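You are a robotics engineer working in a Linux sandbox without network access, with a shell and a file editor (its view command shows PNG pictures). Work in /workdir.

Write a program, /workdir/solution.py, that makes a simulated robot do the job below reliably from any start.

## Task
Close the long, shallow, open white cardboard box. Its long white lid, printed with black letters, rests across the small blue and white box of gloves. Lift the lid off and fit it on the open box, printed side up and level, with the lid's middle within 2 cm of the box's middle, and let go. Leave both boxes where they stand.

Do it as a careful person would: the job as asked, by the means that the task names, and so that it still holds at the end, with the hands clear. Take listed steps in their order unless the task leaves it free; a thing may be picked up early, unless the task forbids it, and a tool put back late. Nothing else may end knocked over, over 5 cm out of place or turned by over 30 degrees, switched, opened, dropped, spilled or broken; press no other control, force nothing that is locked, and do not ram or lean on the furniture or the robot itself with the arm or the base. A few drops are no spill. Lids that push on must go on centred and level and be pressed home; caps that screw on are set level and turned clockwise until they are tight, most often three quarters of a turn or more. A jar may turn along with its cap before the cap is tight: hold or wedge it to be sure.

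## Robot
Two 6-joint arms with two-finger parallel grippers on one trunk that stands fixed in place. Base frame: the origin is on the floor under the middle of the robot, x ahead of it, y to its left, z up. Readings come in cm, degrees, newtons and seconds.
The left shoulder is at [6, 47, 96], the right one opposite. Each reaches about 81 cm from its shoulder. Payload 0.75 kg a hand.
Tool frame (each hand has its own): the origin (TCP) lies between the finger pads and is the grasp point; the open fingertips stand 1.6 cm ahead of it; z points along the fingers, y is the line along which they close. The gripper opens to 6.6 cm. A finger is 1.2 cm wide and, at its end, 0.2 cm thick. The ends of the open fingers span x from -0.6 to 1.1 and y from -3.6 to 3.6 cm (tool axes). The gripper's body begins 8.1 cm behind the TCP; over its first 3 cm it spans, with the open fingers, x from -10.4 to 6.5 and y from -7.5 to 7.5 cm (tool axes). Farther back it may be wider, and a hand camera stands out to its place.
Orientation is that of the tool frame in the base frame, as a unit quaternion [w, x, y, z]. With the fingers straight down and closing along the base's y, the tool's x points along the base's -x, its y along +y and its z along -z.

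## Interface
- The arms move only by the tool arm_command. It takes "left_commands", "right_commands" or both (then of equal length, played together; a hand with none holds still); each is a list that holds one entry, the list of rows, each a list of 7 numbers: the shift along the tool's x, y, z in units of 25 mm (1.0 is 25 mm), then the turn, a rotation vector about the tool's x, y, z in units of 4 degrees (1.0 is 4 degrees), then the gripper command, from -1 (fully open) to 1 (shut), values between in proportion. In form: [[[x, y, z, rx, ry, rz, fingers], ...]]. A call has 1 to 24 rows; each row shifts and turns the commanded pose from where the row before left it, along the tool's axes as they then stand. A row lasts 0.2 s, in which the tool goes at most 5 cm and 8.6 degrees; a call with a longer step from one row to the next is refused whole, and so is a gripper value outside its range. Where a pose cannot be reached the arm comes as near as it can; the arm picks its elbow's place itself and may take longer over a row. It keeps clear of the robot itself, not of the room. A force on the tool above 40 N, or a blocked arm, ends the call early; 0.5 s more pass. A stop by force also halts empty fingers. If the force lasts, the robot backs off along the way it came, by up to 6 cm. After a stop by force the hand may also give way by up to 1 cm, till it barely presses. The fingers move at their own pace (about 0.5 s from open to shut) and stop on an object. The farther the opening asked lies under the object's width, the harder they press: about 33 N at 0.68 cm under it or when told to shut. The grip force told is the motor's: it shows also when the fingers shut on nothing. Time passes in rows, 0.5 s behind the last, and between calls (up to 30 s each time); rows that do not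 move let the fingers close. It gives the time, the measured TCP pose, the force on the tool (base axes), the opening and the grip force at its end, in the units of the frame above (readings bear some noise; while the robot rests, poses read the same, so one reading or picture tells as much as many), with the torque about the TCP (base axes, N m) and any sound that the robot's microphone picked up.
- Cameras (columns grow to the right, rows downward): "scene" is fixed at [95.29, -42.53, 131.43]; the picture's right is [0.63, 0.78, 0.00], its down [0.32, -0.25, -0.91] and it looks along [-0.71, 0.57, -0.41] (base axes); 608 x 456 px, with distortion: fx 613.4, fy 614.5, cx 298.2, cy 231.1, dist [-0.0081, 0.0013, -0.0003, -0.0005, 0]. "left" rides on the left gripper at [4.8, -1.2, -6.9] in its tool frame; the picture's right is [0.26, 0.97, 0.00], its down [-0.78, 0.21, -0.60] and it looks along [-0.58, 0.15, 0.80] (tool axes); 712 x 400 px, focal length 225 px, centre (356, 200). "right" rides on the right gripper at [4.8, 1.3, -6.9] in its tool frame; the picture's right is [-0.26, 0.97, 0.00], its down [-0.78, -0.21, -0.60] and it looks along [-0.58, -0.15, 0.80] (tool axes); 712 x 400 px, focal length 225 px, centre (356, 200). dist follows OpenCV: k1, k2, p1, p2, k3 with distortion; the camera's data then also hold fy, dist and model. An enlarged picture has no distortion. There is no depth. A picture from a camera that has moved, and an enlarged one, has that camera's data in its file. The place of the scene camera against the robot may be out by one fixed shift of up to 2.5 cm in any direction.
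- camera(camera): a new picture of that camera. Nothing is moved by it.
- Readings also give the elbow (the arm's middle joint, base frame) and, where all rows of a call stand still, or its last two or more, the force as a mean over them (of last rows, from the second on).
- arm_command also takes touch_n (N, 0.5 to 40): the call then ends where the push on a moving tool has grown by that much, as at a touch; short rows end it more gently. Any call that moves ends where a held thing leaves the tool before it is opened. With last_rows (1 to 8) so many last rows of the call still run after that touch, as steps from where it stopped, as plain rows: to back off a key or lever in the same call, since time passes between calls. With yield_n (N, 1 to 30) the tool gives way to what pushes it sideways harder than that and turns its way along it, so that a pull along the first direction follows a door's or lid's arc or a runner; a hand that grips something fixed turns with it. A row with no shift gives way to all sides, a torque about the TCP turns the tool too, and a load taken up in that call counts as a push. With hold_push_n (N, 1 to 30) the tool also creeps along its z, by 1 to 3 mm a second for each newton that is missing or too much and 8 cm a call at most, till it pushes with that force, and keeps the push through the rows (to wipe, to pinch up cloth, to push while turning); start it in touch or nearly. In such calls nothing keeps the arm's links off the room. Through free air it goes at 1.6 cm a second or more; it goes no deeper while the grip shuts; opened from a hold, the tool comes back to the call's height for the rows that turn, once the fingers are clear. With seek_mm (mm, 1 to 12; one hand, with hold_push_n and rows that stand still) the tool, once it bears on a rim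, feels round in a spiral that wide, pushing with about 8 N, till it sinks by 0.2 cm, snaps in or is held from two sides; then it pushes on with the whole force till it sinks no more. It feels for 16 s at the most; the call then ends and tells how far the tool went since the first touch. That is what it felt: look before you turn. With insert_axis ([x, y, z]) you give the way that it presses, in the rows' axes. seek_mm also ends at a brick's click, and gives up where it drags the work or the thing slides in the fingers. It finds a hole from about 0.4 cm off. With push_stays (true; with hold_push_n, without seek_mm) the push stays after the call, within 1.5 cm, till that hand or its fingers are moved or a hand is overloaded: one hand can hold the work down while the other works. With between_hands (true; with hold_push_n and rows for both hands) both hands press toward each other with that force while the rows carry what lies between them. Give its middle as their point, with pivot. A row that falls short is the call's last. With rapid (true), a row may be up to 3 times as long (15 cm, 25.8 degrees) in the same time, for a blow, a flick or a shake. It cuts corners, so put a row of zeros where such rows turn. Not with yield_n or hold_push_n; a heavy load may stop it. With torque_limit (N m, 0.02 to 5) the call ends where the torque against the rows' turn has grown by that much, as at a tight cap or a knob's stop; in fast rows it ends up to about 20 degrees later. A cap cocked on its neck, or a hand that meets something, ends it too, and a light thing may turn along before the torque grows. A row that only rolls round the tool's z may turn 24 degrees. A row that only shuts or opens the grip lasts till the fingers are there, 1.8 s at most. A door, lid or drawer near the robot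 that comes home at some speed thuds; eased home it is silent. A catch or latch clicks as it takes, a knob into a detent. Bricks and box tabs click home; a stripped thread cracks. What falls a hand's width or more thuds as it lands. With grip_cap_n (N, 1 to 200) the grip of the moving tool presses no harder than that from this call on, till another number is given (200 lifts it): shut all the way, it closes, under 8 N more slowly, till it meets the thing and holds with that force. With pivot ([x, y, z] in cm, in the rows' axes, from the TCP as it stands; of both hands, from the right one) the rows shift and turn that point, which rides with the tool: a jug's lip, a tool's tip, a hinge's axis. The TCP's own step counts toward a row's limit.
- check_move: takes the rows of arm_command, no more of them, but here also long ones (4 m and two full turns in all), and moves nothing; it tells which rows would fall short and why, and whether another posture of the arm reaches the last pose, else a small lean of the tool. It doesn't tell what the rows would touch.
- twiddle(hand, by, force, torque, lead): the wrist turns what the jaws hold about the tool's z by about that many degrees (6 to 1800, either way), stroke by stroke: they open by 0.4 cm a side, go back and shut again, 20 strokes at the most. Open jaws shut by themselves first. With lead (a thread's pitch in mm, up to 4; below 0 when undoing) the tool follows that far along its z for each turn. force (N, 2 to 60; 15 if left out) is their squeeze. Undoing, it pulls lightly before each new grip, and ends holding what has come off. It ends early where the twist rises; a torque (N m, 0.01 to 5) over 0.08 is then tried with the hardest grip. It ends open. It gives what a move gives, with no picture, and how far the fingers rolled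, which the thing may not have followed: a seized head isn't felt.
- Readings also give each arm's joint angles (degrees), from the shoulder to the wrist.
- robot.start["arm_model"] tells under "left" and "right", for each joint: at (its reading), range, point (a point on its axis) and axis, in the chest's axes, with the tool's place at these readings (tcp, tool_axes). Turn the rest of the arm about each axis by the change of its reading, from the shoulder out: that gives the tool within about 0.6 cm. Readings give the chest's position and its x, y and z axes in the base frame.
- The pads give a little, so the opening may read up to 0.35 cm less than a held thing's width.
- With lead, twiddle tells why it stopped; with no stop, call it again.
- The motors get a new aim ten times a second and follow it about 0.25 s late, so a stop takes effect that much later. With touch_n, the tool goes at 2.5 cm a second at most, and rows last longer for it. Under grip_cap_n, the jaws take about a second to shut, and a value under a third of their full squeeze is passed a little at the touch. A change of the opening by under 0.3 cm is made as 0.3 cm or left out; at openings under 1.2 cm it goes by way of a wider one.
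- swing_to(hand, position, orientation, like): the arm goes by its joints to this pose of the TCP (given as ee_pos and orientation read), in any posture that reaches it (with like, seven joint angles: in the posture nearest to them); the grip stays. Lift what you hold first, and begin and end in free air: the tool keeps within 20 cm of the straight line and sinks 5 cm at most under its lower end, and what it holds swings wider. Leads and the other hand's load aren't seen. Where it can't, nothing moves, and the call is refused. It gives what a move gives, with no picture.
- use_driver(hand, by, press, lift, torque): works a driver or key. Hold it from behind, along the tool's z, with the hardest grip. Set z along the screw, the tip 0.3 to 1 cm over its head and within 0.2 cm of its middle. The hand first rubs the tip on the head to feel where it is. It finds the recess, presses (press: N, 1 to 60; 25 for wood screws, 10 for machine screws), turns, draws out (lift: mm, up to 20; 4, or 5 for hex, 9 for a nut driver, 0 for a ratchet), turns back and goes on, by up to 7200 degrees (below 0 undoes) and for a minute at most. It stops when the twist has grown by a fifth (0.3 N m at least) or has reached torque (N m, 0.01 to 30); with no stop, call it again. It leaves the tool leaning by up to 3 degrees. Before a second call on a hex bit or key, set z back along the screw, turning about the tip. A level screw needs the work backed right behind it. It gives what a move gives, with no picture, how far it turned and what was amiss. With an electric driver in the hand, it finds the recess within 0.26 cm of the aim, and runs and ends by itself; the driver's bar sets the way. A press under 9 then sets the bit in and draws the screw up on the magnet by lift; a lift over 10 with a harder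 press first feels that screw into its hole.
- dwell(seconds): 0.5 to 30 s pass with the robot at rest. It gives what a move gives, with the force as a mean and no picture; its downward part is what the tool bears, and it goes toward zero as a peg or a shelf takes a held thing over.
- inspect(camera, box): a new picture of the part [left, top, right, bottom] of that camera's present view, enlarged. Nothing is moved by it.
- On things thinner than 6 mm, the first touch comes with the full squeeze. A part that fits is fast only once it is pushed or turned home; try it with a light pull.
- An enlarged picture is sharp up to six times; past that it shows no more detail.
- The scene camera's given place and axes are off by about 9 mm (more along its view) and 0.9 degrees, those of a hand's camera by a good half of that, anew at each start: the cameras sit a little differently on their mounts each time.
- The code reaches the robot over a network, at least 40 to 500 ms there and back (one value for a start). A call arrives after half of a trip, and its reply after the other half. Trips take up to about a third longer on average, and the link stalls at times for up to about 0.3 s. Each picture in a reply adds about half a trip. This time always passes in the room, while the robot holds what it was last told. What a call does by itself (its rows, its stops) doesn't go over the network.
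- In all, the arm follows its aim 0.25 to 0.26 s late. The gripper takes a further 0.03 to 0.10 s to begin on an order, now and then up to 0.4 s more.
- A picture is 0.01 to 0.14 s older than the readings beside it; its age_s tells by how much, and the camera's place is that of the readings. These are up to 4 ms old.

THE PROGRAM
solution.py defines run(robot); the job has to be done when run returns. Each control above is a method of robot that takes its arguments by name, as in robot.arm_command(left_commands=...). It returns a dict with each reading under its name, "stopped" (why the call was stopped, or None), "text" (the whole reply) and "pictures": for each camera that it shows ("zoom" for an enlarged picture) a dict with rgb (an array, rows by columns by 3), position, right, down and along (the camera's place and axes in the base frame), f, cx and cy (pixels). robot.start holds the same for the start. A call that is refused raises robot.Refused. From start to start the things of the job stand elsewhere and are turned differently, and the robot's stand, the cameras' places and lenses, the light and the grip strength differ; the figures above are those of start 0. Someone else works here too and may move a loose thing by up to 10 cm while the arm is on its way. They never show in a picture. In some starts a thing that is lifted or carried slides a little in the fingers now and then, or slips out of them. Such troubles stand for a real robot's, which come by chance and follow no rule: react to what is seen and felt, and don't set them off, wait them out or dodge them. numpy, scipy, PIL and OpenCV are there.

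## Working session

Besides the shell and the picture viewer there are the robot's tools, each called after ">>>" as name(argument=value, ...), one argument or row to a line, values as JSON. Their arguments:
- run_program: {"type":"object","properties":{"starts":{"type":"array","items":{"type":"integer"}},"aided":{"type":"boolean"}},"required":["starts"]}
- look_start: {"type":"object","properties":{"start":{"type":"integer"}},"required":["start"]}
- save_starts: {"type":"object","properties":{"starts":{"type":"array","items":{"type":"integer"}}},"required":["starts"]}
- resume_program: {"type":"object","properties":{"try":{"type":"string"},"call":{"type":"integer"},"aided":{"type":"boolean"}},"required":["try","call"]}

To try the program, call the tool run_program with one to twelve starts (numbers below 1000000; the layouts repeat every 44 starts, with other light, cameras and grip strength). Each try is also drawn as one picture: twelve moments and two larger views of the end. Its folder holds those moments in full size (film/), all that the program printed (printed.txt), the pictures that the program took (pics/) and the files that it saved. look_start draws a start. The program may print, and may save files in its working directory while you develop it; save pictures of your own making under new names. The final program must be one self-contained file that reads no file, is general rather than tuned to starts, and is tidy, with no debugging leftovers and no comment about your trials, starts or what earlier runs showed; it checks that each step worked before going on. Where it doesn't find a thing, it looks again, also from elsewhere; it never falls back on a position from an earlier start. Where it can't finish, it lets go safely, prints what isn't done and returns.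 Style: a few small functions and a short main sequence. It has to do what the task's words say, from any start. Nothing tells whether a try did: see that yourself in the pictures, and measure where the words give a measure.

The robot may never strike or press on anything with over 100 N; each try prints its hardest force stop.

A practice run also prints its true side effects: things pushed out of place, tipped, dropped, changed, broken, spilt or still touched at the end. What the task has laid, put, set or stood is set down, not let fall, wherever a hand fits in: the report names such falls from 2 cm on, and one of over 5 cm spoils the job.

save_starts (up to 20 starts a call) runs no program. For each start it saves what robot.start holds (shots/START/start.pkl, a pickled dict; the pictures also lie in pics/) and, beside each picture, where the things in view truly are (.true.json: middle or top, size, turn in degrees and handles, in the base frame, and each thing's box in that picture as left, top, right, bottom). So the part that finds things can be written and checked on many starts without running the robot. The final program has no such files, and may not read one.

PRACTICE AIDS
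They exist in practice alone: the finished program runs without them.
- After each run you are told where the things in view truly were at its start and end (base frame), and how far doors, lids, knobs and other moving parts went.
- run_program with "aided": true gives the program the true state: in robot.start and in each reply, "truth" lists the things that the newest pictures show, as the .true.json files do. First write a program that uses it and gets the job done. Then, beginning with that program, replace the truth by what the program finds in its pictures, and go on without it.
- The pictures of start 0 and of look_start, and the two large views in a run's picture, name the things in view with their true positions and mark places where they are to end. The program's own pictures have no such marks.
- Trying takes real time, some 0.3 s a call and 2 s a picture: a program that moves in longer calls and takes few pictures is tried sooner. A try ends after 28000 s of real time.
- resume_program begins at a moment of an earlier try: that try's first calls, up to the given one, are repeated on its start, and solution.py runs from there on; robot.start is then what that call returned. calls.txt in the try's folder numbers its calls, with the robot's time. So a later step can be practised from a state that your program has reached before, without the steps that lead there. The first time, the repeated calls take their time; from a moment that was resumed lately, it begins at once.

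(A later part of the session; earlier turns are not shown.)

```bash
cd /workdir && cat mkfinal.sh && sh mkfinal.sh && cp final.py solution.py && wc -l solution.py && grep -n -i "note(\|DEV\|open(\|pickle\|truth" solution.py; python3 -c "import ast;ast.parse(open('solution.py').read())"; sed -n 1,330p solution.py
```

```text
cd /workdir; python3 - <<'P'
import re
s=''.join(l for l in open('dev/main.py') if not l.rstrip().endswith('# DEV'))
s=re.sub(r'\n{4,}','\n\n\n',s)
open('final.py','w').write(s)
P
python3 -m py_compile final.py; python3 -m pyflakes final.py 2>/dev/null; wc -l final.py
960 final.py
960 solution.py
"""Close the chart paper box: take its lid off the glove box and fit it on.

The lid is wider than the gripper opens, so one hand pinches its end from above and below, while the other hand's
camera measures lid against box. The far end is hooked over the box, the near end is let down on the rim, and a light
squeeze draws it home. Both cartons are found by fitting their edges to the pictures of the hands' cameras.
Lengths are in cm and angles in degrees. Poses are 4x4 matrices; a carton's origin is the middle of its top.
"""
import collections
import contextlib
import itertools

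import cv2
import numpy as np
from scipy.ndimage import gaussian_filter1d
from scipy.spatial.transform import Rotation as Rot

LID, BOX, GLOVES = np.array([35.8, 13.0, 3.3]), np.array([35.0, 12.2, 3.2]), np.array([12.2, 21.5, 6.6])
CARD = 0.3  # thickness of the cardboard
NEAR_END = LID * [-0.5, 0, -0.5]  # middle of the lid's wall that gets pinched
BITE = 1.4  # how far the fingers reach past that wall
BENCH_Z = 90.0
LID_Z, RIM_Z = BENCH_Z + GLOVES[2] + LID[2], BENCH_Z + BOX[2]
GLARE = 251  # grey value from which a pixel is overexposed

SIDE, OTHER = {"left": 1, "right": -1}, {"left": "right", "right": "left"}
SHOULDER = {name: np.array([6, 47 * side, 96]) for name, side in SIDE.items()}
REACH, OPENING, FINGERTIP = 60.0, 6.6, 1.6
WRIST = np.array([0, 0, -19.97])  # in the tool frame, like the hand's outermost points below
HAND = np.array([[2.5, 7.5, -9], [2.5, -7.5, -9], [-2.5, 7.5, -9], [-2.5, -7.5, -9], [-10.4, 0, -11], [6.5, 0, -9],
                 [0, 4, -5], [0, -4, -5], [4, 0, -22], [-4, 0, -22]])

# Where to look over the bench from: (hand, camera's place, x and y of the spot looked at)
LID_LOOKOUTS = (("right", (38, -42, 133), (48, -12)), ("right", (36, -48, 133), (48, -24)),
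                ("right", (36, -22, 133), (48, 6)), ("left", (24, 20, 133), (50, 5)))
BOX_LOOKOUTS = (("right", (42, -18, 131), (48, 19)), ("right", (38, -28, 133), (48, 5)),
                ("right", (42, -8, 130), (48, 29)), ("left", (24, 34, 133), (52, 24)))

inv, norm = np.linalg.inv, np.linalg.norm
rng = np.random.default_rng(0)


class Trouble(Exception):
    """A step did not work."""


# ---------------------------------------------------------------- geometry

def frame(position=(0, 0, 0), turn=(0, 0, 0)):
    """Poses from positions and rotation vectors; both may be batches."""
    position, turn = np.broadcast_arrays(np.asarray(position, float), np.asarray(turn, float))
    pose = np.tile(np.eye(4), position.shape[:-1] + (1, 1))
    matrices = Rot.from_rotvec(turn.reshape(-1, 3).copy(), degrees=True).as_matrix()
    pose[..., :3, :3], pose[..., :3, 3] = matrices.reshape(position.shape + (3,)), position
    return pose


def from_axes(position, x, y, z):
    pose = frame(position)
    pose[:3, :3] = Rot.from_matrix(np.c_[x, y, z]).as_matrix()
    return pose


def turn_of(pose):
    return Rot.from_matrix(pose[:3, :3]).as_rotvec(degrees=True)


def turned_about(point, turn):
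    return frame(point, turn) @ frame(-np.asarray(point, float))


def between(a, b, share):
    return frame(a[:3, 3] + share * (b[:3, 3] - a[:3, 3]), turn_of(a)) @ frame(turn=share * turn_of(inv(a) @ b))


def apply(pose, points):
    offset = pose[..., None, :3, 3] if np.ndim(points) > 1 else pose[..., :3, 3]
    return np.asarray(points, float) @ np.swapaxes(pose[..., :3, :3], -1, -2) + offset


def unit(v):
    return v / (norm(v, axis=-1, keepdims=True) + 1e-9)


def tilt(pose):
    return np.degrees(np.arccos(np.clip(pose[2, 2], -1, 1)))


def corners(size, z=0.0):
    """Corners of a carton at height z, anticlockwise."""
    return np.c_[np.array([[1, 1], [-1, 1], [-1, -1], [1, -1]]) * size[:2] / 2, np.full(4, z)]


def gap(a, b):
    """How far the lid's corners at pose a lie from those at pose b, at most."""
    return norm(apply(a, corners(LID)) - apply(b, corners(LID)), axis=1).max()


# ---------------------------------------------------------------- seeing

class View:
    """A grey picture with its camera."""

    def __init__(self, picture, mount_error):
        self.grey = picture["rgb"].astype(np.float32).mean(2)
        self.dark, self.glare = 0.42 * np.percentile(self.grey, 85), np.mean(self.grey > GLARE)
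        self.f, self.centre = picture["f"], np.array([picture["cx"], picture["cy"]]) - 0.5
        self.pose = from_axes(*(picture[k] for k in ("position", "right", "down", "along"))) @ mount_error

    @property
    def eye(self):
        return self.pose[:3, 3]

    def slopes(self):
        """The brightness gradient as complex numbers, near 1 in size on any edge and 0 on the dark arms."""
        gy, gx = np.gradient(cv2.GaussianBlur(self.grey, (0, 0), 1.0))
        lit = cv2.dilate(self.grey, np.ones((5, 5))) > self.dark
        return np.complex64(lit * (gx + 1j * gy) / np.sqrt(gx * gx + gy * gy + 3))

    def project(self, pose, points):
        p = apply(inv(self.pose) @ pose, points)
        return p[..., :2] / np.maximum(p[..., 2:], 0.5) * self.f + self.centre

    def levelling(self, pose):
        """The turn about the camera that makes this pose level: it undoes the camera's tilt error."""
        return turned_about(self.eye, unit(np.cross(pose[:3, 2], [0, 0, 1])) * tilt(pose))


def sample(image, uv, outside=0.0):
    flat = uv.reshape(-1, uv.shape[-2], 2).astype(np.float32)
    parts = [cv2.remap(image, flat[i:i + 30000], None, cv2.INTER_LINEAR, borderValue=outside)
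             for i in range(0, len(flat), 30000)]
    return np.concatenate(parts).reshape(uv.shape[:-1] + image.shape[2:])


def carton_edges(size, eye):
    """Edges of the lid or box that face the eye: (start, end, sign of the brightness step to their left)."""
    top, foot, inner = corners(size), corners(size, -size[2]), corners(size - 2 * CARD)
    facing = np.cross(np.roll(top, -1, 0) - top, eye - top)[:, 2] < 0
    edges = []
    for i, j in zip(range(4), (1, 2, 3, 0)):
        if facing[i] or eye[2] > 0:
            edges.append((top[i], top[j], int(eye[2] > 4 and (size is BOX or not facing[i]))))
        if facing[i]:
            edges.append((foot[i], foot[j], int(size is BOX)))
        if facing[i] or facing[j]:
            edges.append((top[j], foot[j], 0))
        if size is BOX:
            edges.append((inner[i], inner[j], -1))
    return edges


def finger_edges(width):
    """Outline of the fingers' ends in the tool frame, as the hand's own camera sees it."""
    edges = []
    for s in (1, -1):
        line = np.array([[1.31, 1.51, -1.4], [0.73, 0.15, 1.6], [0.73, 0, 1.6], [-0.26, 0, 1.6], [-1.68, 0.37, -2.4]])
        line = (line + [0, width / 2, 0]) * [1, s, 1]
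        edges += [(line[i], line[i + 1], 0) for i in (0, 2, 3)]
    return edges


def edge_steps(view, edges, pose, reach):
    """Cut the edges into pieces and find the brightness steps within reach (px) across each.
    Gives the steps' offsets and strengths, the pieces' weights and shifts per change of pose, and the share in view."""
    pieces, signs, weight = [], [], []
    for a, b, sign in edges:
        n = 2 + int(norm(b - a) / 3.5)
        cuts = np.linspace(a, b, n + 1)
        pieces += list(zip(cuts[:-1], cuts[1:]))
        signs += [sign] * n
        weight += [np.clip(5 / n, 0.5, 1)] * n
    pieces, signs, weight = np.array(pieces), np.array(signs), np.array(weight)
    middle = pieces.mean(1)
    a, b = view.project(pose, pieces[:, 0]), view.project(pose, pieces[:, 1])
    left = unit(b - a)[:, ::-1] * [1, -1]
    offsets = np.arange(-reach - 2, reach + 2.1, 0.5)
    line = a[:, None] + (b - a)[:, None] * np.linspace(0.08, 0.92, 20)[:, None]
    strip = sample(view.grey, line[:, None] + offsets[:, None, None] * left[:, None, None], np.nan)
    near = strip[:, np.abs(offsets) <= 4]
    seen = (near.max(1).min(1) > view.dark) & (near.mean(2).min(1) < GLARE)
    slope = np.nan_to_num(2 * gaussian_filter1d(strip.mean(2), 1.5, order=1, mode="nearest"))
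    size = np.abs(slope)
    before, after = np.roll(size, 1, 1), np.roll(size, -1, 1)
    peak = (size >= before) & (size > after)
    strength = peak * size ** 2 / (size ** 2 + 4.0) * np.where(slope * signs[:, None] < 0, 0.2, 1)
    place = offsets + peak * 0.25 * (before - after) / np.minimum(before + after - 2 * size, -1e-6)
    moved = view.project(pose @ frame(0.01 * np.eye(6)[:, :3], 0.01 * np.eye(6)[:, 3:]), middle)
    jacobian = ((moved - view.project(pose, middle)) * left).sum(2).T / 0.01
    use = seen & (norm(b - a, axis=1) > 5)
    return place[use], strength[use], weight[use], jacobian[use], seen.mean()


def best_change(place, strength, jacobian, prior, reach):
    """Random search for the change of pose that puts the most edge pieces on steps."""
    grid, rows, best = np.arange(-reach, reach + 0.1, 0.5), np.arange(len(place)), np.zeros((1, 6))
    for width in reach * np.array([0.3, 0.2, 0.15, 0.1, 0.07]):
        blur = np.exp(-0.5 * ((place[:, None] - grid[:, None]) / (0.7 * max(width, 1))) ** 2)
        table = (strength[:, None] * blur).max(2)
        scatter = inv(jacobian.T @ jacobian / len(place) / (0.6 * width) ** 2 + prior * (0.3 * reach / width) ** 2)
        tries = best[:, None] + rng.multivariate_normal(np.zeros(6), scatter, (len(best), 3000 // len(best)))
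        tries = tries.reshape(-1, 6)
        index = np.clip(np.rint(2 * (tries @ jacobian.T + reach)), 0, len(grid) - 1).astype(int)
        best = tries[np.argsort(0.3 * (tries @ prior * tries).sum(1) - table[rows, index].sum(1))[:30]]
    return best[0]


def fit(view, edges_from, pose, reach, spread=(2, 2, 2, 5, 5, 5)):
    """Move the pose (by about spread at most) until the model's edges lie on the picture's.
    Gives the pose, how well the edges in view match (0 to 1), and the share of them in view."""
    prior, change = np.diag(1 / np.square(spread)), np.zeros(6)
    for reach in (reach, reach // 2 + 1, 3, 2):
        edges = edges_from(apply(inv(pose), view.eye))
        place, strength, weight, jacobian, in_view = edge_steps(view, edges, pose, reach)
        if len(place) < 6:
            return pose, 0.0, in_view
        change = best_change(place, strength * weight[:, None], jacobian, prior, reach) if reach > 3 else np.zeros(6)
        for _ in range(4):
            match = strength * np.exp(-0.5 * ((place - (jacobian @ change)[:, None]) / 1.2) ** 2)
            pull = jacobian.T * match.max(1) * weight
            change = np.linalg.solve(pull @ jacobian + prior, pull @ place[np.arange(len(place)), match.argmax(1)])
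        pose = pose @ frame(change[:3], change[3:])
    return pose, np.average(match.max(1), weights=weight), in_view


def climb(view, edges, poses, blur, turns=1.5, doubt=lambda poses: 0):
    """Let many guessed poses climb to where the edges lie on the picture's; gives the best distinct ones."""
    starts, ends, signs = map(np.array, zip(*edges))
    signed, weight = np.abs(signs) > 0, norm(ends - starts, axis=1) ** 0.4
    field = np.dstack([view.slopes(), view.slopes() ** 2]).view(np.float32)
    px_per_cm = view.f / norm(apply(poses[:99], (starts + ends) / 2) - view.eye, axis=2).mean()

    def rate(poses):
        a, b = view.project(poses, starts), view.project(poses, ends)
        seen = sample(blurred, a[..., None, :] + (b - a)[..., None, :] * np.linspace(0.04, 0.96, 12)[:, None]).mean(-2)
        left = unit(b - a) @ [1j, -1]
        agree = np.where(signed, seen[..., :2] @ [1, 1j] * -left.conj(), seen[..., 2:] @ [1, 1j] * left.conj() ** 2)
        return np.sqrt(np.maximum(agree.real, 0)) @ weight / weight.sum() - doubt(poses)

    pivot, diagonal = frame((starts + ends).mean(0) / 2), np.array([starts.min(0), starts.max(0)])
    for cm, count in ((1.2, 300), (0.8, 200), (0.6, 150), (0.4, 100), (0.3, 100), (0.2, 100)):
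        blurred = cv2.GaussianBlur(field, (0, 0), blur * cm * min(px_per_cm, 12))
        poses = poses[np.argsort(-rate(poses))[:10 * count]]
        cells = np.floor(apply(poses, diagonal) / (cm * norm(diagonal[1] - diagonal[0]) / 19)).reshape(-1, 6)
        poses = poses[np.sort(np.unique(cells, axis=0, return_index=True)[1])[:count]]
        for _ in range(2):
            noise = rng.normal(size=(len(poses), 20, 6)) * cm * (np.arange(20) > 0)[:, None]
            tries = poses[:, None] @ pivot @ frame(0.5 * noise[..., :3], turns * noise[..., 3:]) @ inv(pivot)
            poses = tries[np.arange(len(poses)), rate(tries).argmax(1)]
    best = []
    for pose in poses[np.argsort(-rate(poses))]:
        if len(best) < 10 and all(gap(pose, other) > 1.2 for other in best):
            best.append(pose)
    return best


def find(view, size, candidates, plausible, least):
    """Fit the lid or box from each candidate pose; gives the best plausible one, or None."""
    found = []
    for pose in candidates:
        reach = 4 + int(0.8 * view.f / norm(pose[:3, 3] - view.eye))
        pose, match, in_view = fit(view, lambda eye: carton_edges(size, eye), pose, reach)
        if plausible(pose) and in_view > 0.5:
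            found.append((match * min(in_view + 0.25, 1), pose))
    match, pose = max(found, key=lambda f: f[0], default=(0, None))
    return pose if match > least else None


def find_level(view, size, centre, radius, least, seeds=(), n=80000):
    """The lid or box lying level, turned any way, around a centre; the camera's own tilt is a little unsure."""
    poses = frame(centre + rng.uniform(-1, 1, (n, 3)) * [radius, radius, 0], rng.uniform(-90, 90, (n, 1)) * [0, 0, 1])
    guesses = turned_about(view.eye, rng.normal(size=(n, 3)) * [3, 3, 0]) @ poses
    outline = [(a, b, int(size is LID)) for a, b in zip(corners(size), np.roll(corners(size), -1, 0))]
    return find(view, size, [*seeds, *climb(view, outline, guesses, 1)],
                lambda pose: tilt(pose) < 12 and abs((view.levelling(pose) @ pose)[2, 3] - centre[2]) < 3, least)


def find_lid(view, expected, cm, least):
    """The lid within about cm of the expected pose."""
    def plausible(pose):
        change = inv(expected) @ pose
        return norm(turn_of(change)[:2]) < 7 + 3 * cm and norm(apply(change, NEAR_END) - NEAR_END) < 3 * cm

    guesses = guesses_near(expected @ frame(NEAR_END), cm, 2.5 * cm) @ frame(-NEAR_END)
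    candidates = climb(view, carton_edges(LID, apply(inv(expected), view.eye)), guesses, 0.5)
    return find(view, LID, [expected] + candidates, plausible, least)


def find_wall(view, lid):
    """The lid's pose from close up, where only its end wall shows: a plain face between four edges. None if unclear."""
    to_wall = frame(NEAR_END)
    face = np.array([[0, 1, 1], [0, -1, 1], [0, -1, -1], [0, 1, -1]]) * LID / 2
    edges = [(a, b, 0) for a, b in zip(face, np.roll(face, -1, 0))]
    inside = np.array(list(itertools.product([0], np.linspace(-5.5, 5.5, 8), np.linspace(-1.4, 1.1, 8))))
    view.grey = cv2.medianBlur(view.grey, 5)
    busy = cv2.GaussianBlur(np.float32(np.abs(view.slopes()) > 0.7), (0, 0), 2)

    def doubt(walls):
        change = inv(lid @ to_wall) @ walls
        stray = np.square(change[..., :3, 3] / 8).sum(-1) + np.square(change[..., :3, :3] - np.eye(3)).sum((-1, -2)) * 2
        return stray + 2 * sample(busy, view.project(walls, inside)).mean(-1)

    found = []
    for wall in climb(view, edges, guesses_near(lid @ to_wall, 0.8, 1.5), 0.7, 0.7, doubt):
        wall, match, in_view = fit(view, lambda eye: edges, wall, 8, (0.5, 0.5, 0.5, 1.5, 0.7, 1.5))
        found.append((match * (in_view + 2) / 3 - doubt(wall), wall @ inv(to_wall)))
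    match, pose = max(found, key=lambda f: f[0])
    return pose if match > 0.5 else None


def guesses_near(pose, cm, degrees, n=20000):
    return pose @ frame(rng.normal(size=(n, 3)) * cm, rng.normal(size=(n, 3)) * degrees)


def same_way(pose, like):
    """The carton looks alike turned by half a turn: take the pose that points like the other."""
    return pose if pose[:3, 0] @ like[:3, 0] > 0 else pose @ frame(turn=[0, 0, 180])


# ---------------------------------------------------------------- moving

class Arm:
    """One arm with its gripper and camera."""

    def __init__(self, robot, name):
        self.robot, self.name, self.grip, self.reply = robot, name, 1.0, robot.start
        self.mount_error, self.mount_match = np.eye(4), 0.7
        self.whole = View(robot.start["pictures"][name], self.mount_error)
        self.mount, self.aim = inv(self.pose) @ self.whole.pose, self.pose

    @property
```

```bash
cd /workdir && sed -n 330,660p solution.py
```

```text
    @property
    def pose(self):
        pose = frame(self.reply[self.name + "_ee_pos"])
        pose[:3, :3] = Rot.from_quat(np.roll(self.reply[self.name + "_orientation"], -1)).as_matrix()
        return pose

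    @property
    def width(self):
        return self.reply[self.name + "_width"]

    @property
    def joints(self):
        return np.array(self.reply[self.name + "_joint angles"])

    @property
    def holding(self):
        return self.grip > 0.9 and 2.5 < self.width < 4.2

    def accept(self, reply, aim):
        self.reply = reply
        failed = reply["stopped"] or norm((self.pose - aim)[:3, 3]) > 6.5
        self.aim = self.pose if failed else aim
        if failed:
            raise Trouble(reply["stopped"] or "the %s hand did not get where it was sent" % self.name)

    def play(self, path, **options):
        """Command the tool through these poses, one a row; never so far out that the elbow straightens."""
        reaches = apply(np.array(path), WRIST) - SHOULDER[self.name]
        path = [frame(-unit(reach) * max(0, norm(reach) - REACH)) @ pose for reach, pose in zip(reaches, path)]
        for i in range(0, len(path), 24):
            poses = [self.aim] + path[i:i + 24]
            steps = [inv(a) @ b for a, b in zip(poses, poses[1:])]
            rows = [np.r_[step[:3, 3] / 2.5, turn_of(step) / 4, self.grip].tolist() for step in steps]
            self.accept(self.robot.arm_command(**{self.name + "_commands": [rows]}, **options), poses[-1])

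    def open_to(self, width, force=200):
        self.grip = float(np.clip(1 - 2 * width / OPENING, -1, 1))
        self.play([self.aim] * 3, grip_cap_n=force)

    def slack(self, goal):
        """The lead that waist, shoulder and elbow still lack to start toward the goal against their friction."""
        shoulder, wrist = SHOULDER[self.name], apply(self.pose, WRIST)
        across = np.cross([0, 0, 1], wrist - shoulder)
        axes = np.array([[0, 0, 1], unit(across), unit(across)])
        points = np.array([shoulder, shoulder, self.reply[self.name + "_elbow"]])
        jacobian = np.radians(np.cross(axes, wrist - points)).T
        way, lead = (np.linalg.lstsq(jacobian, apply(pose, WRIST) - wrist, rcond=0.03)[0] for pose in (goal, self.aim))
        lack = np.where(way > 0, [0.15, -0.2, 0.05], [-0.15, -0.05 * norm(across), -0.75]) - lead
        lack = np.clip(lack, -3.5, 3.5) * (np.abs(way) > 0.12) * (lack * way > 0)
        return np.linalg.multi_dot([turned_about(point, turn) for point, turn in zip(points, axes * lack[:, None])])

    def move(self, goal, step=1.5, tries=1):
        """Go straight toward the goal, step cm a row; each further try makes up for what the soft joints left over."""
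        for _ in range(tries):
            way = inv(self.pose) @ goal
            shift, turn = norm(way[:3, 3]), norm(turn_of(way))
            if shift < 0.15 and turn < 0.45:
                return
            start, n = self.slack(goal) @ self.aim, 1 + int(max(shift, turn / 2) / step)
            self.play([between(self.aim, start, 0.5)] + [between(start, start @ way, i / n) for i in range(n + 1)])

    def rise(self, height):
        """Go straight up toward this height, as far as the joints allow."""
        goals = [frame([0, 0, up]) @ self.pose for up in np.arange(height - self.pose[2, 3], 0, -1)]
        reachable = (goal for goal in goals if postures(self.name, [frame([0, 0, 2]) @ goal])[1] > 0)
        self.move(next(reachable, self.pose), step=3)

    def displaced(self, now, goal):
        """The pose to command so that the tool, seen at now, gets to goal."""
        pose = goal @ inv(now) @ self.pose
        pose[:3, 3] = self.pose[:3, 3] + goal[:3, 3] - now[:3, 3]
        return pose

    def swing(self, goal, joints):
        quat = np.roll(Rot.from_matrix(goal[:3, :3]).as_quat(), 1)
        self.accept(self.robot.swing_to(hand=self.name, position=goal[:3, 3].tolist(), orientation=quat.tolist(),
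                                        like=joints.tolist()), goal)

    def look(self, points=None):
        """A picture from the hand's camera, enlarged to these points, and taken again if overexposed."""
        box = [0, 0, *self.whole.grey.shape[::-1]]
        if points is not None:
            uv = self.whole.project(self.whole.pose @ inv(self.pose @ self.mount @ self.mount_error), points)
            box = np.r_[np.clip(uv.min(0) - 20, 0, np.subtract(box[2:], 80)), np.clip(uv.max(0) + 20, 80, box[2:])]
        views = []
        while len(views) < 4 and all(view.glare > 0.1 for view in views):
            reply = self.robot.inspect(camera=self.name, box=[int(v) for v in box])
            views.append(View(reply["pictures"]["zoom"], self.mount_error))
        return min(views, key=lambda view: view.glare)

    def aimed(self, eye, points, right):
        """The tool pose that puts the camera at eye with the points high in the picture, clear of the fingers."""
        along = unit(np.mean(points, 0) - eye)
        down = unit(np.cross(along, right))
        camera = from_axes(eye, np.cross(down, along), down, along)
        highest = np.degrees(np.arctan2(*apply(inv(camera), points).T[1:])).min()
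        return camera @ frame(turn=[max(-26, -39 - highest), 0, 0]) @ inv(self.mount)


def postures(name, poses):
    """Joint angles along a path of tool poses, elbow up, and their least margin to the limits (degrees)."""
    side, upper, fore, offset = SIDE[name], 30.58, 30.0, 11.3
    poses = np.array(poses)
    x, y, z = (apply(poses, WRIST) - SHOULDER[name]).T
    distance = np.sqrt(x * x + y * y + z * z)
    bend = np.degrees(np.arccos(np.clip((distance ** 2 - upper ** 2 - fore ** 2) / (2 * upper * fore), -1, 1)))
    waist, lean = np.degrees(np.arctan2(y, x)), np.degrees(np.arctan2(np.hypot(x, y), z)) - bend * 0.495
    forearm = Rot.from_euler("ZY", np.c_[waist, lean + bend - 90], degrees=True)
    tool = Rot.from_matrix(poses[:, :3, :3]) * Rot.from_euler("y", -90, degrees=True)
    wrist = (forearm.inv() * tool).as_euler("XYX", degrees=True)
    options = []
    for angles in (wrist, wrist * [1, -1, 1] - 180 * np.sign(wrist[0]) * [1, 0, 1]):
        roll, pitch, twist = np.unwrap(angles, period=360, axis=0).T
        joints = np.c_[-side * waist, lean - offset, 0 * x, bend + offset, -side * roll, pitch, -side * twist]
        margins = [175 - abs(roll), 175 - abs(twist), pitch + 105, 126 - pitch, abs(pitch), 70 - joints[:, 1],
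                   5 * (upper + fore - distance), 3 * (np.hypot(x, y) - 11), 130 - abs(waist)]
        options.append((joints, np.min(margins)))
    return max(options, key=lambda option: option[1])


def swing_to_view(arm, eye, target, length=(1, 0, 0)):
    """Aim the hand's camera at the target, with length across the picture."""
    poses = [arm.aimed(eye, [target], np.multiply(length, s)) for s in (1, -1)]
    pose = max(poses, key=lambda p: min(postures(arm.name, [p])[1], 20) - abs(postures(arm.name, [p])[0][0, 4]) / 30)
    arm.swing(pose, postures(arm.name, [pose])[0][0])


# ---------------------------------------------------------------- planning

def at_wall(hold, slope, tcp):
    """Tool pose in the lid's frame, with the fingers one above the other, sloping toward the foot of its -x wall.
    A hold is (place along that wall, skew from straight on, side that the hand's camera is on)."""
    across, skew, side = hold
    approach = frame([-LID[0] / 2, across, -LID[2]], [0, 0, skew]) @ frame(turn=[0, slope, 0])
    return approach @ from_axes([tcp[0], -0.25 * side, tcp[1]], [0, side, 0], [0, 0, side], [1, 0, 0])


def pinch(hold, slope=4):
    """One finger on top of the lid, the other under its wall."""
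    s, c, bite = np.sin(np.radians(slope)), np.cos(np.radians(slope)), BITE / np.cos(np.radians(hold[1])) ** 0.7
    return at_wall(hold, slope, (bite - FINGERTIP, ((LID[2] + bite * s) / c + 0.09 * bite) / 2))


def straddle(hold, slope=39):
    """Open fingers, one tip on top of the lid, the other on the box's wall below it; they close along the lid."""
    _, skew, camera_side = hold
    drop = frame([0, 0, LID[2] - OPENING * np.cos(np.radians(slope))])
    tips = drop @ at_wall((0, 0, camera_side), slope, (0, OPENING / 2))
    return tips @ frame([0.25, 0, 0], [0, skew * camera_side, 0]) @ frame([-0.25, 0, -FINGERTIP])


def viewpoint(lid, hold, far):
    """A pose on the way in to the pinch: just before the wall (far = 0), or looking down at it from above (1)."""
    across, skew, camera_side = hold
    grasp = pinch((across * (1 - far), skew + far * (5 * camera_side - skew / 2), camera_side))
    retreat = frame(turn=[32 * far * camera_side, 0, 0]) @ frame([0, 0, -3.5 - 11 * far])
    return frame([0, 0, 5 * far]) @ lid @ grasp @ retreat


def over_box(low, beyond, aside, height, pitch=6, roll=7):
    """Lid pose in the box's frame, tipped toward its far corner on the side low, with that corner's foot placed.
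    It is turned a little, as the box will be when that corner nudges it."""
    corner = LID * [0.5, 0.5 * low, -1]
    place = [corner[0] + beyond, corner[1] + low * aside, height]
    return frame(place, [0, 0, -2 * low]) @ frame(turn=[0, pitch, 0]) @ frame(turn=[-low * roll, 0, 0]) @ frame(-corner)


AJAR = over_box(0, 0, 0, -3, 5, 0)


def beside_box(low):
    """Where the lid first hovers: high enough for the glove box, and short of what stands behind the box."""
    return frame([-1, 3.5 * low, 7 + LID[2]], [0, -2.5, 0])


def swivelled(lid, degrees):
    """The lid turned about the glove box's far edge."""
    return lid @ turned_about([GLOVES[0] / 2, 0, 0], [0, 0, degrees])


def depth_in(points, pose, size, margin):
    """How deep the points reach into a carton that is grown by the margin all round, and half of it on top."""
    local = apply(inv(pose), points)
    return np.minimum((size[:2] / 2 + margin - np.abs(local[:, :2])).min(1), margin / 2 - local[:, 2])


def crowding(poses, lid, box):
    """How deep the hand reaches toward either box, or in beside the two, where the bench's apparatus stands."""
    points = apply(np.array(poses), HAND).reshape(-1, 3)
    x, y, z = points.T
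    left = np.minimum(x - 32, y - apply(box, corners(BOX))[:, 1].max() + 2)
    right = np.minimum(np.minimum(x - 45, min(lid[1, 3] - 16, -24) - y), 112 - z)
    gloves = depth_in(points, lid @ frame([0, 0, -LID[2]]), GLOVES, 3)
    return sum(max(0, depth.max()) for depth in (left, right, 2 * gloves, 2 * depth_in(points, box, BOX, 3)))


Plan = collections.namedtuple("Plan", "cost hand hold joints lid box low swivel")


def best_hold(lid, box, missed, swivel=0):
    """The hand and pinch with most room to put the lid on the box, or only to swivel it by so many degrees."""
    low, best = np.sign(apply(inv(box), lid[:3, 3])[1]), Plan(np.inf, *[None] * 7)
    for hold in itertools.product((0, 3, -3), range(-60, 61, 15), (1, -1)):
        across, skew, camera_side = hold
        grasp = pinch(hold)
        path = [viewpoint(lid, hold, far) for far in (1, 0.7, 0.4, 0.2, 0)] + [lid @ grasp]
        if swivel:
            path += [swivelled(lid, swivel * share) @ grasp for share in (0.3, 0.6, 1)]
        else:
            path += [between(frame([0, 0, 5]) @ lid @ grasp, box @ beside_box(low) @ grasp, i / 4) for i in range(5)]
            path += [box @ over_box(low, 1, 0, -1) @ grasp]
            path += [frame([0, 0, 1]) @ box @ AJAR @ pinch(hold, slope) for slope in (20, 38)]
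            path += [viewpoint(box @ AJAR, hold, 0.7), box @ AJAR @ straddle(hold)]
        path.append(path[-1] @ frame([0, 0, -4]))
        cost = (skew / 45) ** 2 if swivel else (skew / 22) ** 2 + 8 * (abs(skew) > 45)
        cost += abs(across) / 2 + 2 * crowding(path, lid, box) + norm(turn_of(inv(lid @ grasp) @ path[-2])) / 60
        cost += 2 * max(0, -camera_side * np.sin(np.radians(skew)) * (across * camera_side + 3))
        for hand in SIDE:
            joints, margin = postures(hand, path)
            stretch = 0 if swivel else max(0, norm(apply(path[-2], WRIST) - SHOULDER[hand]) - 42)
            total = cost + max(0, 25 - margin) ** 2 / 25 + (stretch / 6) ** 2 + 5 * missed.count((hand, hold))
            if margin > 3 and total < best.cost:
                best = Plan(total, hand, hold, joints[0], lid, box, low, swivel)
    return best


def plan(lid, box, missed):
    """Choose the lid's end, the hand and the pinch; if that is cramped, swivel the lid on the glove box first."""
    half_turn, options = frame(turn=[0, 0, 180]), []
    for start, end in itertools.product((lid, lid @ half_turn), (box, box @ half_turn)):
        options.append(best_hold(start, end, missed))
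    if min(option.cost for option in options) > 6:
        start = same_way(lid, frame())
        for degrees in (-65, -50, -35, -20, 20, 35):
            first = best_hold(start, box, missed, degrees)
            then = best_hold(swivelled(start, degrees), same_way(box, start), missed)
            options.append(first._replace(cost=3 + abs(degrees) / 30 + first.cost / 2 + then.cost))
    best = min(options, key=lambda option: option.cost)
    if not best.hand:
        raise Trouble("no hand can both take the lid and put it on")
    return best


def stage(box, low):
    """The points that must be in view while the lid goes on."""
    hovering = apply(beside_box(low), corners(LID))
    return apply(box, np.vstack([corners(BOX, -BOX[2]), corners(LID, 4 + LID[2]), hovering]))


def vantage(arm, box, low):
    """A pose of the free hand from which its camera sees that stage, large and past the fingers."""
    points, options = stage(box, low), []
    for *eye, sign in itertools.product(range(20, 60, 4), range(-25, 40, 5), (127, 131, 135), (1, -1)):
        along = unit(points.mean(0) - eye)
        for right in (box[:3, 0], np.cross(along, [0, 0, 1])):
            pose = arm.aimed(eye, points, sign * right)
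            lowest = arm.whole.project(arm.whole.pose @ inv(pose @ arm.mount), points)[:, 1].max()
            joints, margin = postures(arm.name, [pose])
            cost = norm(points.mean(0) - eye) + max(0, lowest - 160) / 2 + abs(joints[0, 4]) / 30
            cost += 60 * abs(along[2] + 0.82) + 10 * abs(along @ box[:3, 0]) + 20 * max(0, SIDE[arm.name] * along[1])
            if margin > 12 and not crowding([pose], frame(), box):
                options.append((cost, pose, joints[0]))
    if not options:
        raise Trouble("the free hand has no view of the box")
    return min(options, key=lambda option: option[0])[1:]


# ---------------------------------------------------------------- the job

def around(pose, size, margin):
    return apply(pose, np.vstack([corners(size + 2 * margin, z) for z in (0, -size[2])]))


def spot(arm, size, centre, radius, least):
    """Find the lid or box lying level near centre, then measure it enlarged. Gives its pose and that view, or None."""
    for zoom in (around(frame(centre), np.zeros(3), 22), None):
        view = arm.look(zoom)
        pose = find_level(view, size, centre, radius, 0.45)
        if pose is not None:
            view = arm.look(around(pose, size, 3))
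            pose = find_level(view, size, np.r_[pose[:2, 3], centre[2]], 7, least, [pose])
        if pose is not None:
            return pose, view
    return None, None


def survey(arms, size, height, lookouts):
    """Look over the bench from one place after another, until the thing shows whole, clear of the fingers."""
    found = []
    for name, eye, target in lookouts:
        with contextlib.suppress(arms[name].robot.Refused):
            swing_to_view(arms[name], eye, [*target, height])
            pose, view = spot(arms[name], size, np.array([*target, height]), 28, 0.64 if size is BOX else 0.78)
            if view:
                found.append(view.levelling(pose) @ pose)
                if sample(view.grey, view.project(frame(), around(pose, size, -1))).min() > view.dark:
                    return found[-1]
    if not found:
        raise Trouble("the %s is nowhere to be seen" % ("box" if size is BOX else "lid"))
    return found[0]


class Watcher:
    """The free hand, held still, whose camera measures the lid against the box."""

    def __init__(self, arm, box, low):
        self.arm, self.box = arm, box
        arm.swing(*vantage(arm, box, low))
        self.find_box()
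        camera = arm.pose @ arm.mount
        arm.move(arm.aimed(camera[:3, 3], stage(inv(self.level) @ self.box, low), camera[:3, 0]), tries=2)
        self.find_box()

    def find_box(self):
        """Measure the box and the camera's tilt. In its old place a partial match will do: the lid may hide some."""
        for radius, least in ((14, 0.64), (2, 0.52)):
            seen, view = spot(self.arm, BOX, self.box[:3, 3], radius, least)
            if view:
                self.level = view.levelling(seen)
                self.box = self.level @ same_way(seen, self.box)
                return
        raise Trouble("the box is not where it was")

    def search(self, expected):
        """The lid's pose, or None."""
        for cm, least in ((1, 0.85), (1.5, 0.82), (2.5, 0.8), (3.5, 0.8), (1, 0.75), (2, 0.7)):
            self.view = self.arm.look(np.vstack([around(self.box, BOX, 0), around(expected, LID, cm)]))
            self.view.pose = self.level @ self.view.pose
            lid = find_lid(self.view, expected, cm, least)
            if lid is not None:
                return same_way(lid, expected)
```

```bash
cd /workdir && sed -n 660,960p solution.py
```

```text
                return same_way(lid, expected)
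        return None

    def box_stands(self, lid):
        """Whether what the lid left visible of the box, in the last picture, is where it was."""
        cv2.fillConvexPoly(self.view.grey, cv2.convexHull(np.int32(self.view.project(frame(), around(lid, LID, 0)))), 0)
        _, match, in_view = fit(self.view, lambda eye: carton_edges(BOX, eye), self.box, 3, [0.1] * 6)
        return in_view < 0.25 or match > 0.33


def calibrate(arm, view):
    """Find where the camera really sits from the outline of the open fingers; the clearest outline so far counts."""
    view.grey, view.dark = cv2.GaussianBlur(np.float32(view.grey > 1.25 * view.dark), (0, 0), 1) * 50, -1
    seen, match, _ = fit(view, lambda eye: finger_edges(arm.width), arm.pose, 30, (0.5, 0.5, 0.5, 0.3, 0.3, 0.3))
    if match > arm.mount_match:
        arm.mount_error, arm.mount_match = arm.mount_error @ inv(view.pose) @ arm.pose @ inv(seen) @ view.pose, match


def sight(arm, lid, spreads):
    """The lid as this hand's own camera sees it."""
    for cm in spreads:
        view = arm.look(around(lid, LID, 2 * cm))
        seen = find_lid(view, lid, cm, 0.75)
        if seen is not None:
            return seen
    raise Trouble("the lid is not where it was")


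def closer_look(arm, lid):
    """The lid from nearby, where it may be cut off so that only its end wall tells."""
    view = arm.look(around(lid, LID, 2))
    seen = find_lid(view, lid, 0.7, 0.75)
    seen = find_wall(view, lid) if seen is None else seen
    return sight(arm, lid, (1.5,)) if seen is None else seen


def take(arm, lid, hold, joints):
    """Steer the open fingers round the lid's end by sight, and pinch it. Gives the lid's pose."""
    first = viewpoint(lid, hold, 1)
    arm.swing(frame([0, 0, 2]) @ first, joints)
    arm.open_to(OPENING)
    calibrate(arm, arm.look())
    lid = sight(arm, lid, (2, 3.5))
    arm.move(viewpoint(lid, hold, 0.4), step=2, tries=2)
    lid = closer_look(arm, lid)
    arm.move(viewpoint(lid, hold, 0), tries=3)
    if arm.mount_match < 0.85:
        calibrate(arm, arm.look())
    for _ in range(4):
        seen = find_wall(arm.look(), lid)
        lid = lid if seen is None else seen
        if norm((lid @ pinch(hold) - arm.pose)[:3, 3]) < 0.3:
            break
        arm.move(lid @ pinch(hold), step=1, tries=3)
    arm.open_to(0)
    if not arm.holding:
        raise Trouble("the fingers missed the lid")
    return lid


def back_off(arm):
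    """Open the fingers, draw them out and raise the hand."""
    with contextlib.suppress(Trouble, arm.robot.Refused):
        arm.open_to(OPENING)
        if arm.pose[2, 3] < 107:
            arm.move(arm.pose @ frame([0, 0, -5]))
    with contextlib.suppress(Trouble, arm.robot.Refused):
        arm.rise(116)


@contextlib.contextmanager
def going_on(*arms):
    """If a step fails, say so, let go, get these hands clear and go on."""
    try:
        yield
    except (Trouble, arms[0].robot.Refused) as trouble:
        print("Trouble:", trouble)
        for arm in arms:
            back_off(arm)


def park(arm):
    """Bring the hand home; where the joints find no way, it first goes part of the way in a straight line."""
    home = frame([20, 28 * SIDE[arm.name], 120], [0, 170, 0])
    for _ in range(3):
        with contextlib.suppress(arm.robot.Refused):
            arm.swing(home, postures(arm.name, [home])[0][0])
            return arm.open_to(0)
        arm.move(frame(8 * unit((home - arm.pose)[:3, 3])) @ arm.pose, step=3)


def raised(lid):
    return frame([0, 0, 4]) @ lid @ frame(turn=[0, -3, 0])


def set_back(arm, lid, hold):
    """Set the held lid down on the glove box."""
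    arm.move(raised(lid) @ pinch(hold), step=2)
    arm.move(lid @ pinch(hold), step=0.7, tries=2)


def pick(arms, lid, box, missed):
    """Pinch the lid in a way that suits putting it on. Gives the plan and the lid's pose as the holding hand saw it."""
    for _ in range(3):
        way = plan(lid, box, missed)
        holder = arms[way.hand]
        if abs(arms[OTHER[way.hand]].pose[1, 3]) < 22 or arms[OTHER[way.hand]].pose[2, 3] < 118:
            park(arms[OTHER[way.hand]])
        missed.append((way.hand, way.hold))
        seen = take(holder, way.lid, way.hold, way.joints)
        if not way.swivel:
            return way, seen
        for share in (0, 0.3, 0.6):
            holder.move(raised(swivelled(seen, way.swivel * share)) @ pinch(way.hold))
        set_back(holder, swivelled(seen, way.swivel), way.hold)
        back_off(holder)
        lid = swivelled(way.lid, way.swivel)
        missed.pop()
    raise Trouble("there is no room to put the lid on")


class Carrier:
    """The hand that holds the lid, steered by what the watcher sees."""

    def __init__(self, arm, hold, watcher):
        self.arm, self.hold, self.watcher = arm, hold, watcher
        self.in_hand = inv(pinch(hold))

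    @property
    def lid(self):
        """The lid's pose in the box's frame."""
        return inv(self.watcher.box) @ self.arm.pose @ self.in_hand

    def steer(self, goal, within=0.5, tries=1, step=1.0):
        """Bring the lid to a pose in the box's frame."""
        arm, grasp = self.arm, pinch(self.hold)
        for _ in range(tries):
            arm.move(arm.displaced(self.watcher.box @ self.lid @ grasp, self.watcher.box @ goal @ grasp), step)
            seen = self.watcher.search(arm.pose @ self.in_hand)
            if seen is None or not arm.holding:
                raise Trouble("the lid is not where the hand should have it")
            self.in_hand = inv(arm.pose) @ seen
            if gap(self.lid, goal) < within:
                break


def hook(carrier, low):
    """Dip one far corner of the lid beside the box's, then sweep it down against that corner, so that the other one
    clears the rim too. The lid keeps its slant and direction all the way, as the joints lag when they turn back."""
    carrier.steer(beside_box(low), 2.0, 3, step=2)
    carrier.steer(over_box(low, 1.0, 1.2, 4.0, pitch=2), 1.0, 3)
    if not carrier.watcher.box_stands(carrier.arm.pose @ carrier.in_hand):
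        return False
    carrier.steer(over_box(low, 1.2, 1.2, 2.0), 0.7, 3)
    carrier.steer(over_box(low, 0.9, 0.9, 0.5), 0.5, 3)
    carrier.steer(over_box(low, 0.6, 0.4, -0.4), 0.6, 2)
    carrier.steer(over_box(low, -0.1, -0.9, -2.0), step=0.6)
    carrier.steer(over_box(low, -0.3, -0.9, -2.2, 7.5, 0))
    return apply(carrier.lid, corners(LID, -LID[2]))[[0, 3], 2].max() < -0.9


def let_down(carrier):
    """Rest the lid's near end on the lower finger, then draw that out, ever steeper, until the wall slides off it."""
    arm, watcher, foot = carrier.arm, carrier.watcher, [-LID[0] / 2, carrier.hold[0], -LID[2]]
    back, axis = -watcher.box[:3, 0], unit(np.cross([0, 0, 1], arm.pose[:3, 2]))
    rise = 2.3 - apply(carrier.lid, foot)[2] + (OPENING - arm.width) / 2
    arm.open_to(4.5)
    arm.move(frame([0, 0, rise]) @ arm.pose, tries=3)
    arm.open_to(OPENING)
    lid = watcher.search(watcher.box @ over_box(0, -0.3, 0, -3, 8.5, 0))
    rise = 0 if lid is None else 2.3 - apply(inv(watcher.box) @ lid, foot)[2]
    start = frame([0, 0, rise]) @ arm.pose
    tip = apply(start, [0, -carrier.hold[2] * OPENING / 2, 0])
    slope = -np.degrees(np.arcsin(start[2, 2]))
    for degrees, cm in ((slope, 0), (22, 0.6), (32, 1.5), (45, 2.6), (45, 4.5)):
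        arm.move(frame(cm * back) @ turned_about(tip, (degrees - slope) * axis) @ start, tries=2)


def squarest(arm, way, lid):
    """The hold for the squeeze: as nearly along the lid as the arm has room for."""
    _, skew, camera_side = way.hold
    for share in (0, 0.25, 0.5, 0.75, 1):
        hold = (0, share * skew, camera_side)
        path = [viewpoint(lid, hold, 0.7), lid @ straddle(hold), lid @ straddle(hold) @ frame([0, 0, -4])]
        joints, margin = postures(arm.name, [arm.pose] + path)
        if margin > 8 and np.abs(joints[0] - arm.joints).max() < 45 and not crowding(path, way.lid, way.box):
            break
    return hold


def squeeze_home(arm, lid, hold, nudge):
    """Back the box's wall with one finger while the other draws the lid against it, so that its raised end drops.
    The lower finger first pushes the box by nudge cm, away from the bench's edge. Tells whether the lid gave."""
    pose = straddle(hold)
    arm.move(viewpoint(lid, hold, 0.7), step=2)
    arm.swing(frame([0, 0, 1]) @ viewpoint(lid, hold, 0.7), arm.joints)
    lid = sight(arm, lid, (1.2, 2, 3))
    arm.move(lid @ frame([-2, 0, 1.2]) @ pose, tries=2)
    view = arm.look()
    closer = [seen for seen in (find_lid(view, lid, 0.8, 0.7), find_wall(view, lid)) if seen is not None] or [lid]
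    lid = frame(apply(np.array(closer), NEAR_END).mean(0) - apply(lid, NEAR_END)) @ lid
    arm.move(lid @ frame([-0.3, 0, 0.6]) @ pose, step=0.7, tries=2)
    lid = frame(nudge * lid[:3, 0] * [1, 1, 0]) @ lid
    arm.move(lid @ frame([-0.3, 0, 0.6]) @ pose, step=0.3, tries=2)
    arm.move(lid @ frame([-0.3, 0, -0.25]) @ pose, step=0.5)
    arm.open_to(4.3, force=8)
    tips = apply(arm.pose, [0, 0, FINGERTIP])
    arm.play([frame(-share * lid[:3, 0]) @ turned_about(tips, -share * (12 - abs(hold[1]) / 15) * lid[:3, 1]) @ arm.aim
              for share in np.linspace(0, 1, 36)])
    gave = arm.width < 4.5
    arm.open_to(OPENING)
    for lift, back in ((0.4, 1), (0.3, 3)):
        arm.move(frame([0, 0, lift]) @ arm.pose @ frame([0, 0, -back]), step=1, tries=2)
    return gave


def carry_over(carrier, way, lid):
    """Lift the pinched lid and hook its far end over the box; where that fails, measure the box anew."""
    holder, watcher = carrier.arm, carrier.watcher
    if norm((watcher.box - way.box)[:2, 3]) > 5:
        raise Trouble("the box has been moved")
    holder.move(raised(lid) @ pinch(way.hold), tries=2)
    if holder.width < LID[2] - 0.4:
        raise Trouble("the lid has slid in the fingers")
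    for _ in range(3):
        if hook(carrier, way.low):
            return
        carrier.steer(over_box(way.low, 0.5, 0.5, 4.0, pitch=2))
        carrier.steer(beside_box(way.low))
        holder.move(raised(lid) @ pinch(way.hold), step=2)
        watcher.find_box()
    raise Trouble("the lid's far end would not go over the box")


def lay_on(arms, way, lid):
    """Lay the pinched lid on the box, far end hooked; if that fails, it goes back on the glove box.
    Gives the watcher, and the box's pose as the holding hand reckons it."""
    holder, free = arms[way.hand], arms[OTHER[way.hand]]
    try:
        watcher = Watcher(free, way.box, way.low)
        carrier = Carrier(holder, way.hold, watcher)
        carry_over(carrier, way, lid)
    except (Trouble, holder.robot.Refused):
        if holder.holding and norm((holder.pose - lid @ pinch(way.hold))[:3, 3]) > 1.5:
            holder.rise(104)
            set_back(holder, lid, way.hold)
        park(free)
        raise
    box = frame((holder.pose - watcher.box @ carrier.lid @ pinch(way.hold))[:3, 3]) @ watcher.box
    with going_on(holder):
        let_down(carrier)
    return watcher, box


def seat(arm, way, watcher, box):
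    """Work the lid's raised end down until the watcher sees all four corners home. box is its pose for this hand."""
    guesses = [AJAR, frame([0, 0, CARD])]
    for squeezes in range(7):
        sightings = (watcher.search(watcher.box @ guess) for guess in guesses)
        seen = next((lid for lid in sightings if lid is not None), None)
        if seen is None:
            back_off(arm)
            continue
        lid = inv(watcher.box) @ seen
        if apply(lid, corners(LID))[:, 2].max() < 1.4:
            return norm(lid[:2, 3]) < 5
        if squeezes == 6 or norm(lid[:2, 3]) > 3.8:
            break
        guesses = [lid, frame([*lid[:2, 3], CARD], turn_of(lid) * [0, 0, 1])]
        with going_on(arm):
            nudge = np.clip(min(squeezes + 0.2, 2.5) - lid[0, 3], 0.3, 2)
            if squeeze_home(arm, box @ lid, squarest(arm, way, box @ lid), nudge):
                guesses.reverse()
    return False


def get_ready(arm):
    """Raise the hand clear of the bench, toward its own side."""
    calibrate(arm, View(arm.robot.start["pictures"][arm.name], arm.mount_error))
    (x, y, _), side = arm.pose[:3, 3], SIDE[arm.name]
    with going_on(arm):
        arm.move(frame([min(0, 27 - x), side * max(0, 22 - side * y), 10]) @ arm.pose, step=4)


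def run(robot):
    arms, missed, closed = {name: Arm(robot, name) for name in SIDE}, [], False
    for arm in arms.values():
        get_ready(arm)
    for _ in range(6):
        with going_on(*arms.values()):
            for arm in sorted(arms.values(), key=lambda arm: -arm.pose[2, 3]):
                park(arm)
            box = survey(arms, BOX, RIM_Z, BOX_LOOKOUTS)
            lid = survey(arms, LID, LID_Z, LID_LOOKOUTS)
            way, lid = pick(arms, lid, box, missed)
            watcher, box = lay_on(arms, way, lid)
            closed = seat(arms[way.hand], way, watcher, box)
            back_off(arms[way.hand])
            break
    if not closed:
        print("Not done: the lid is not seated on the box.")
```

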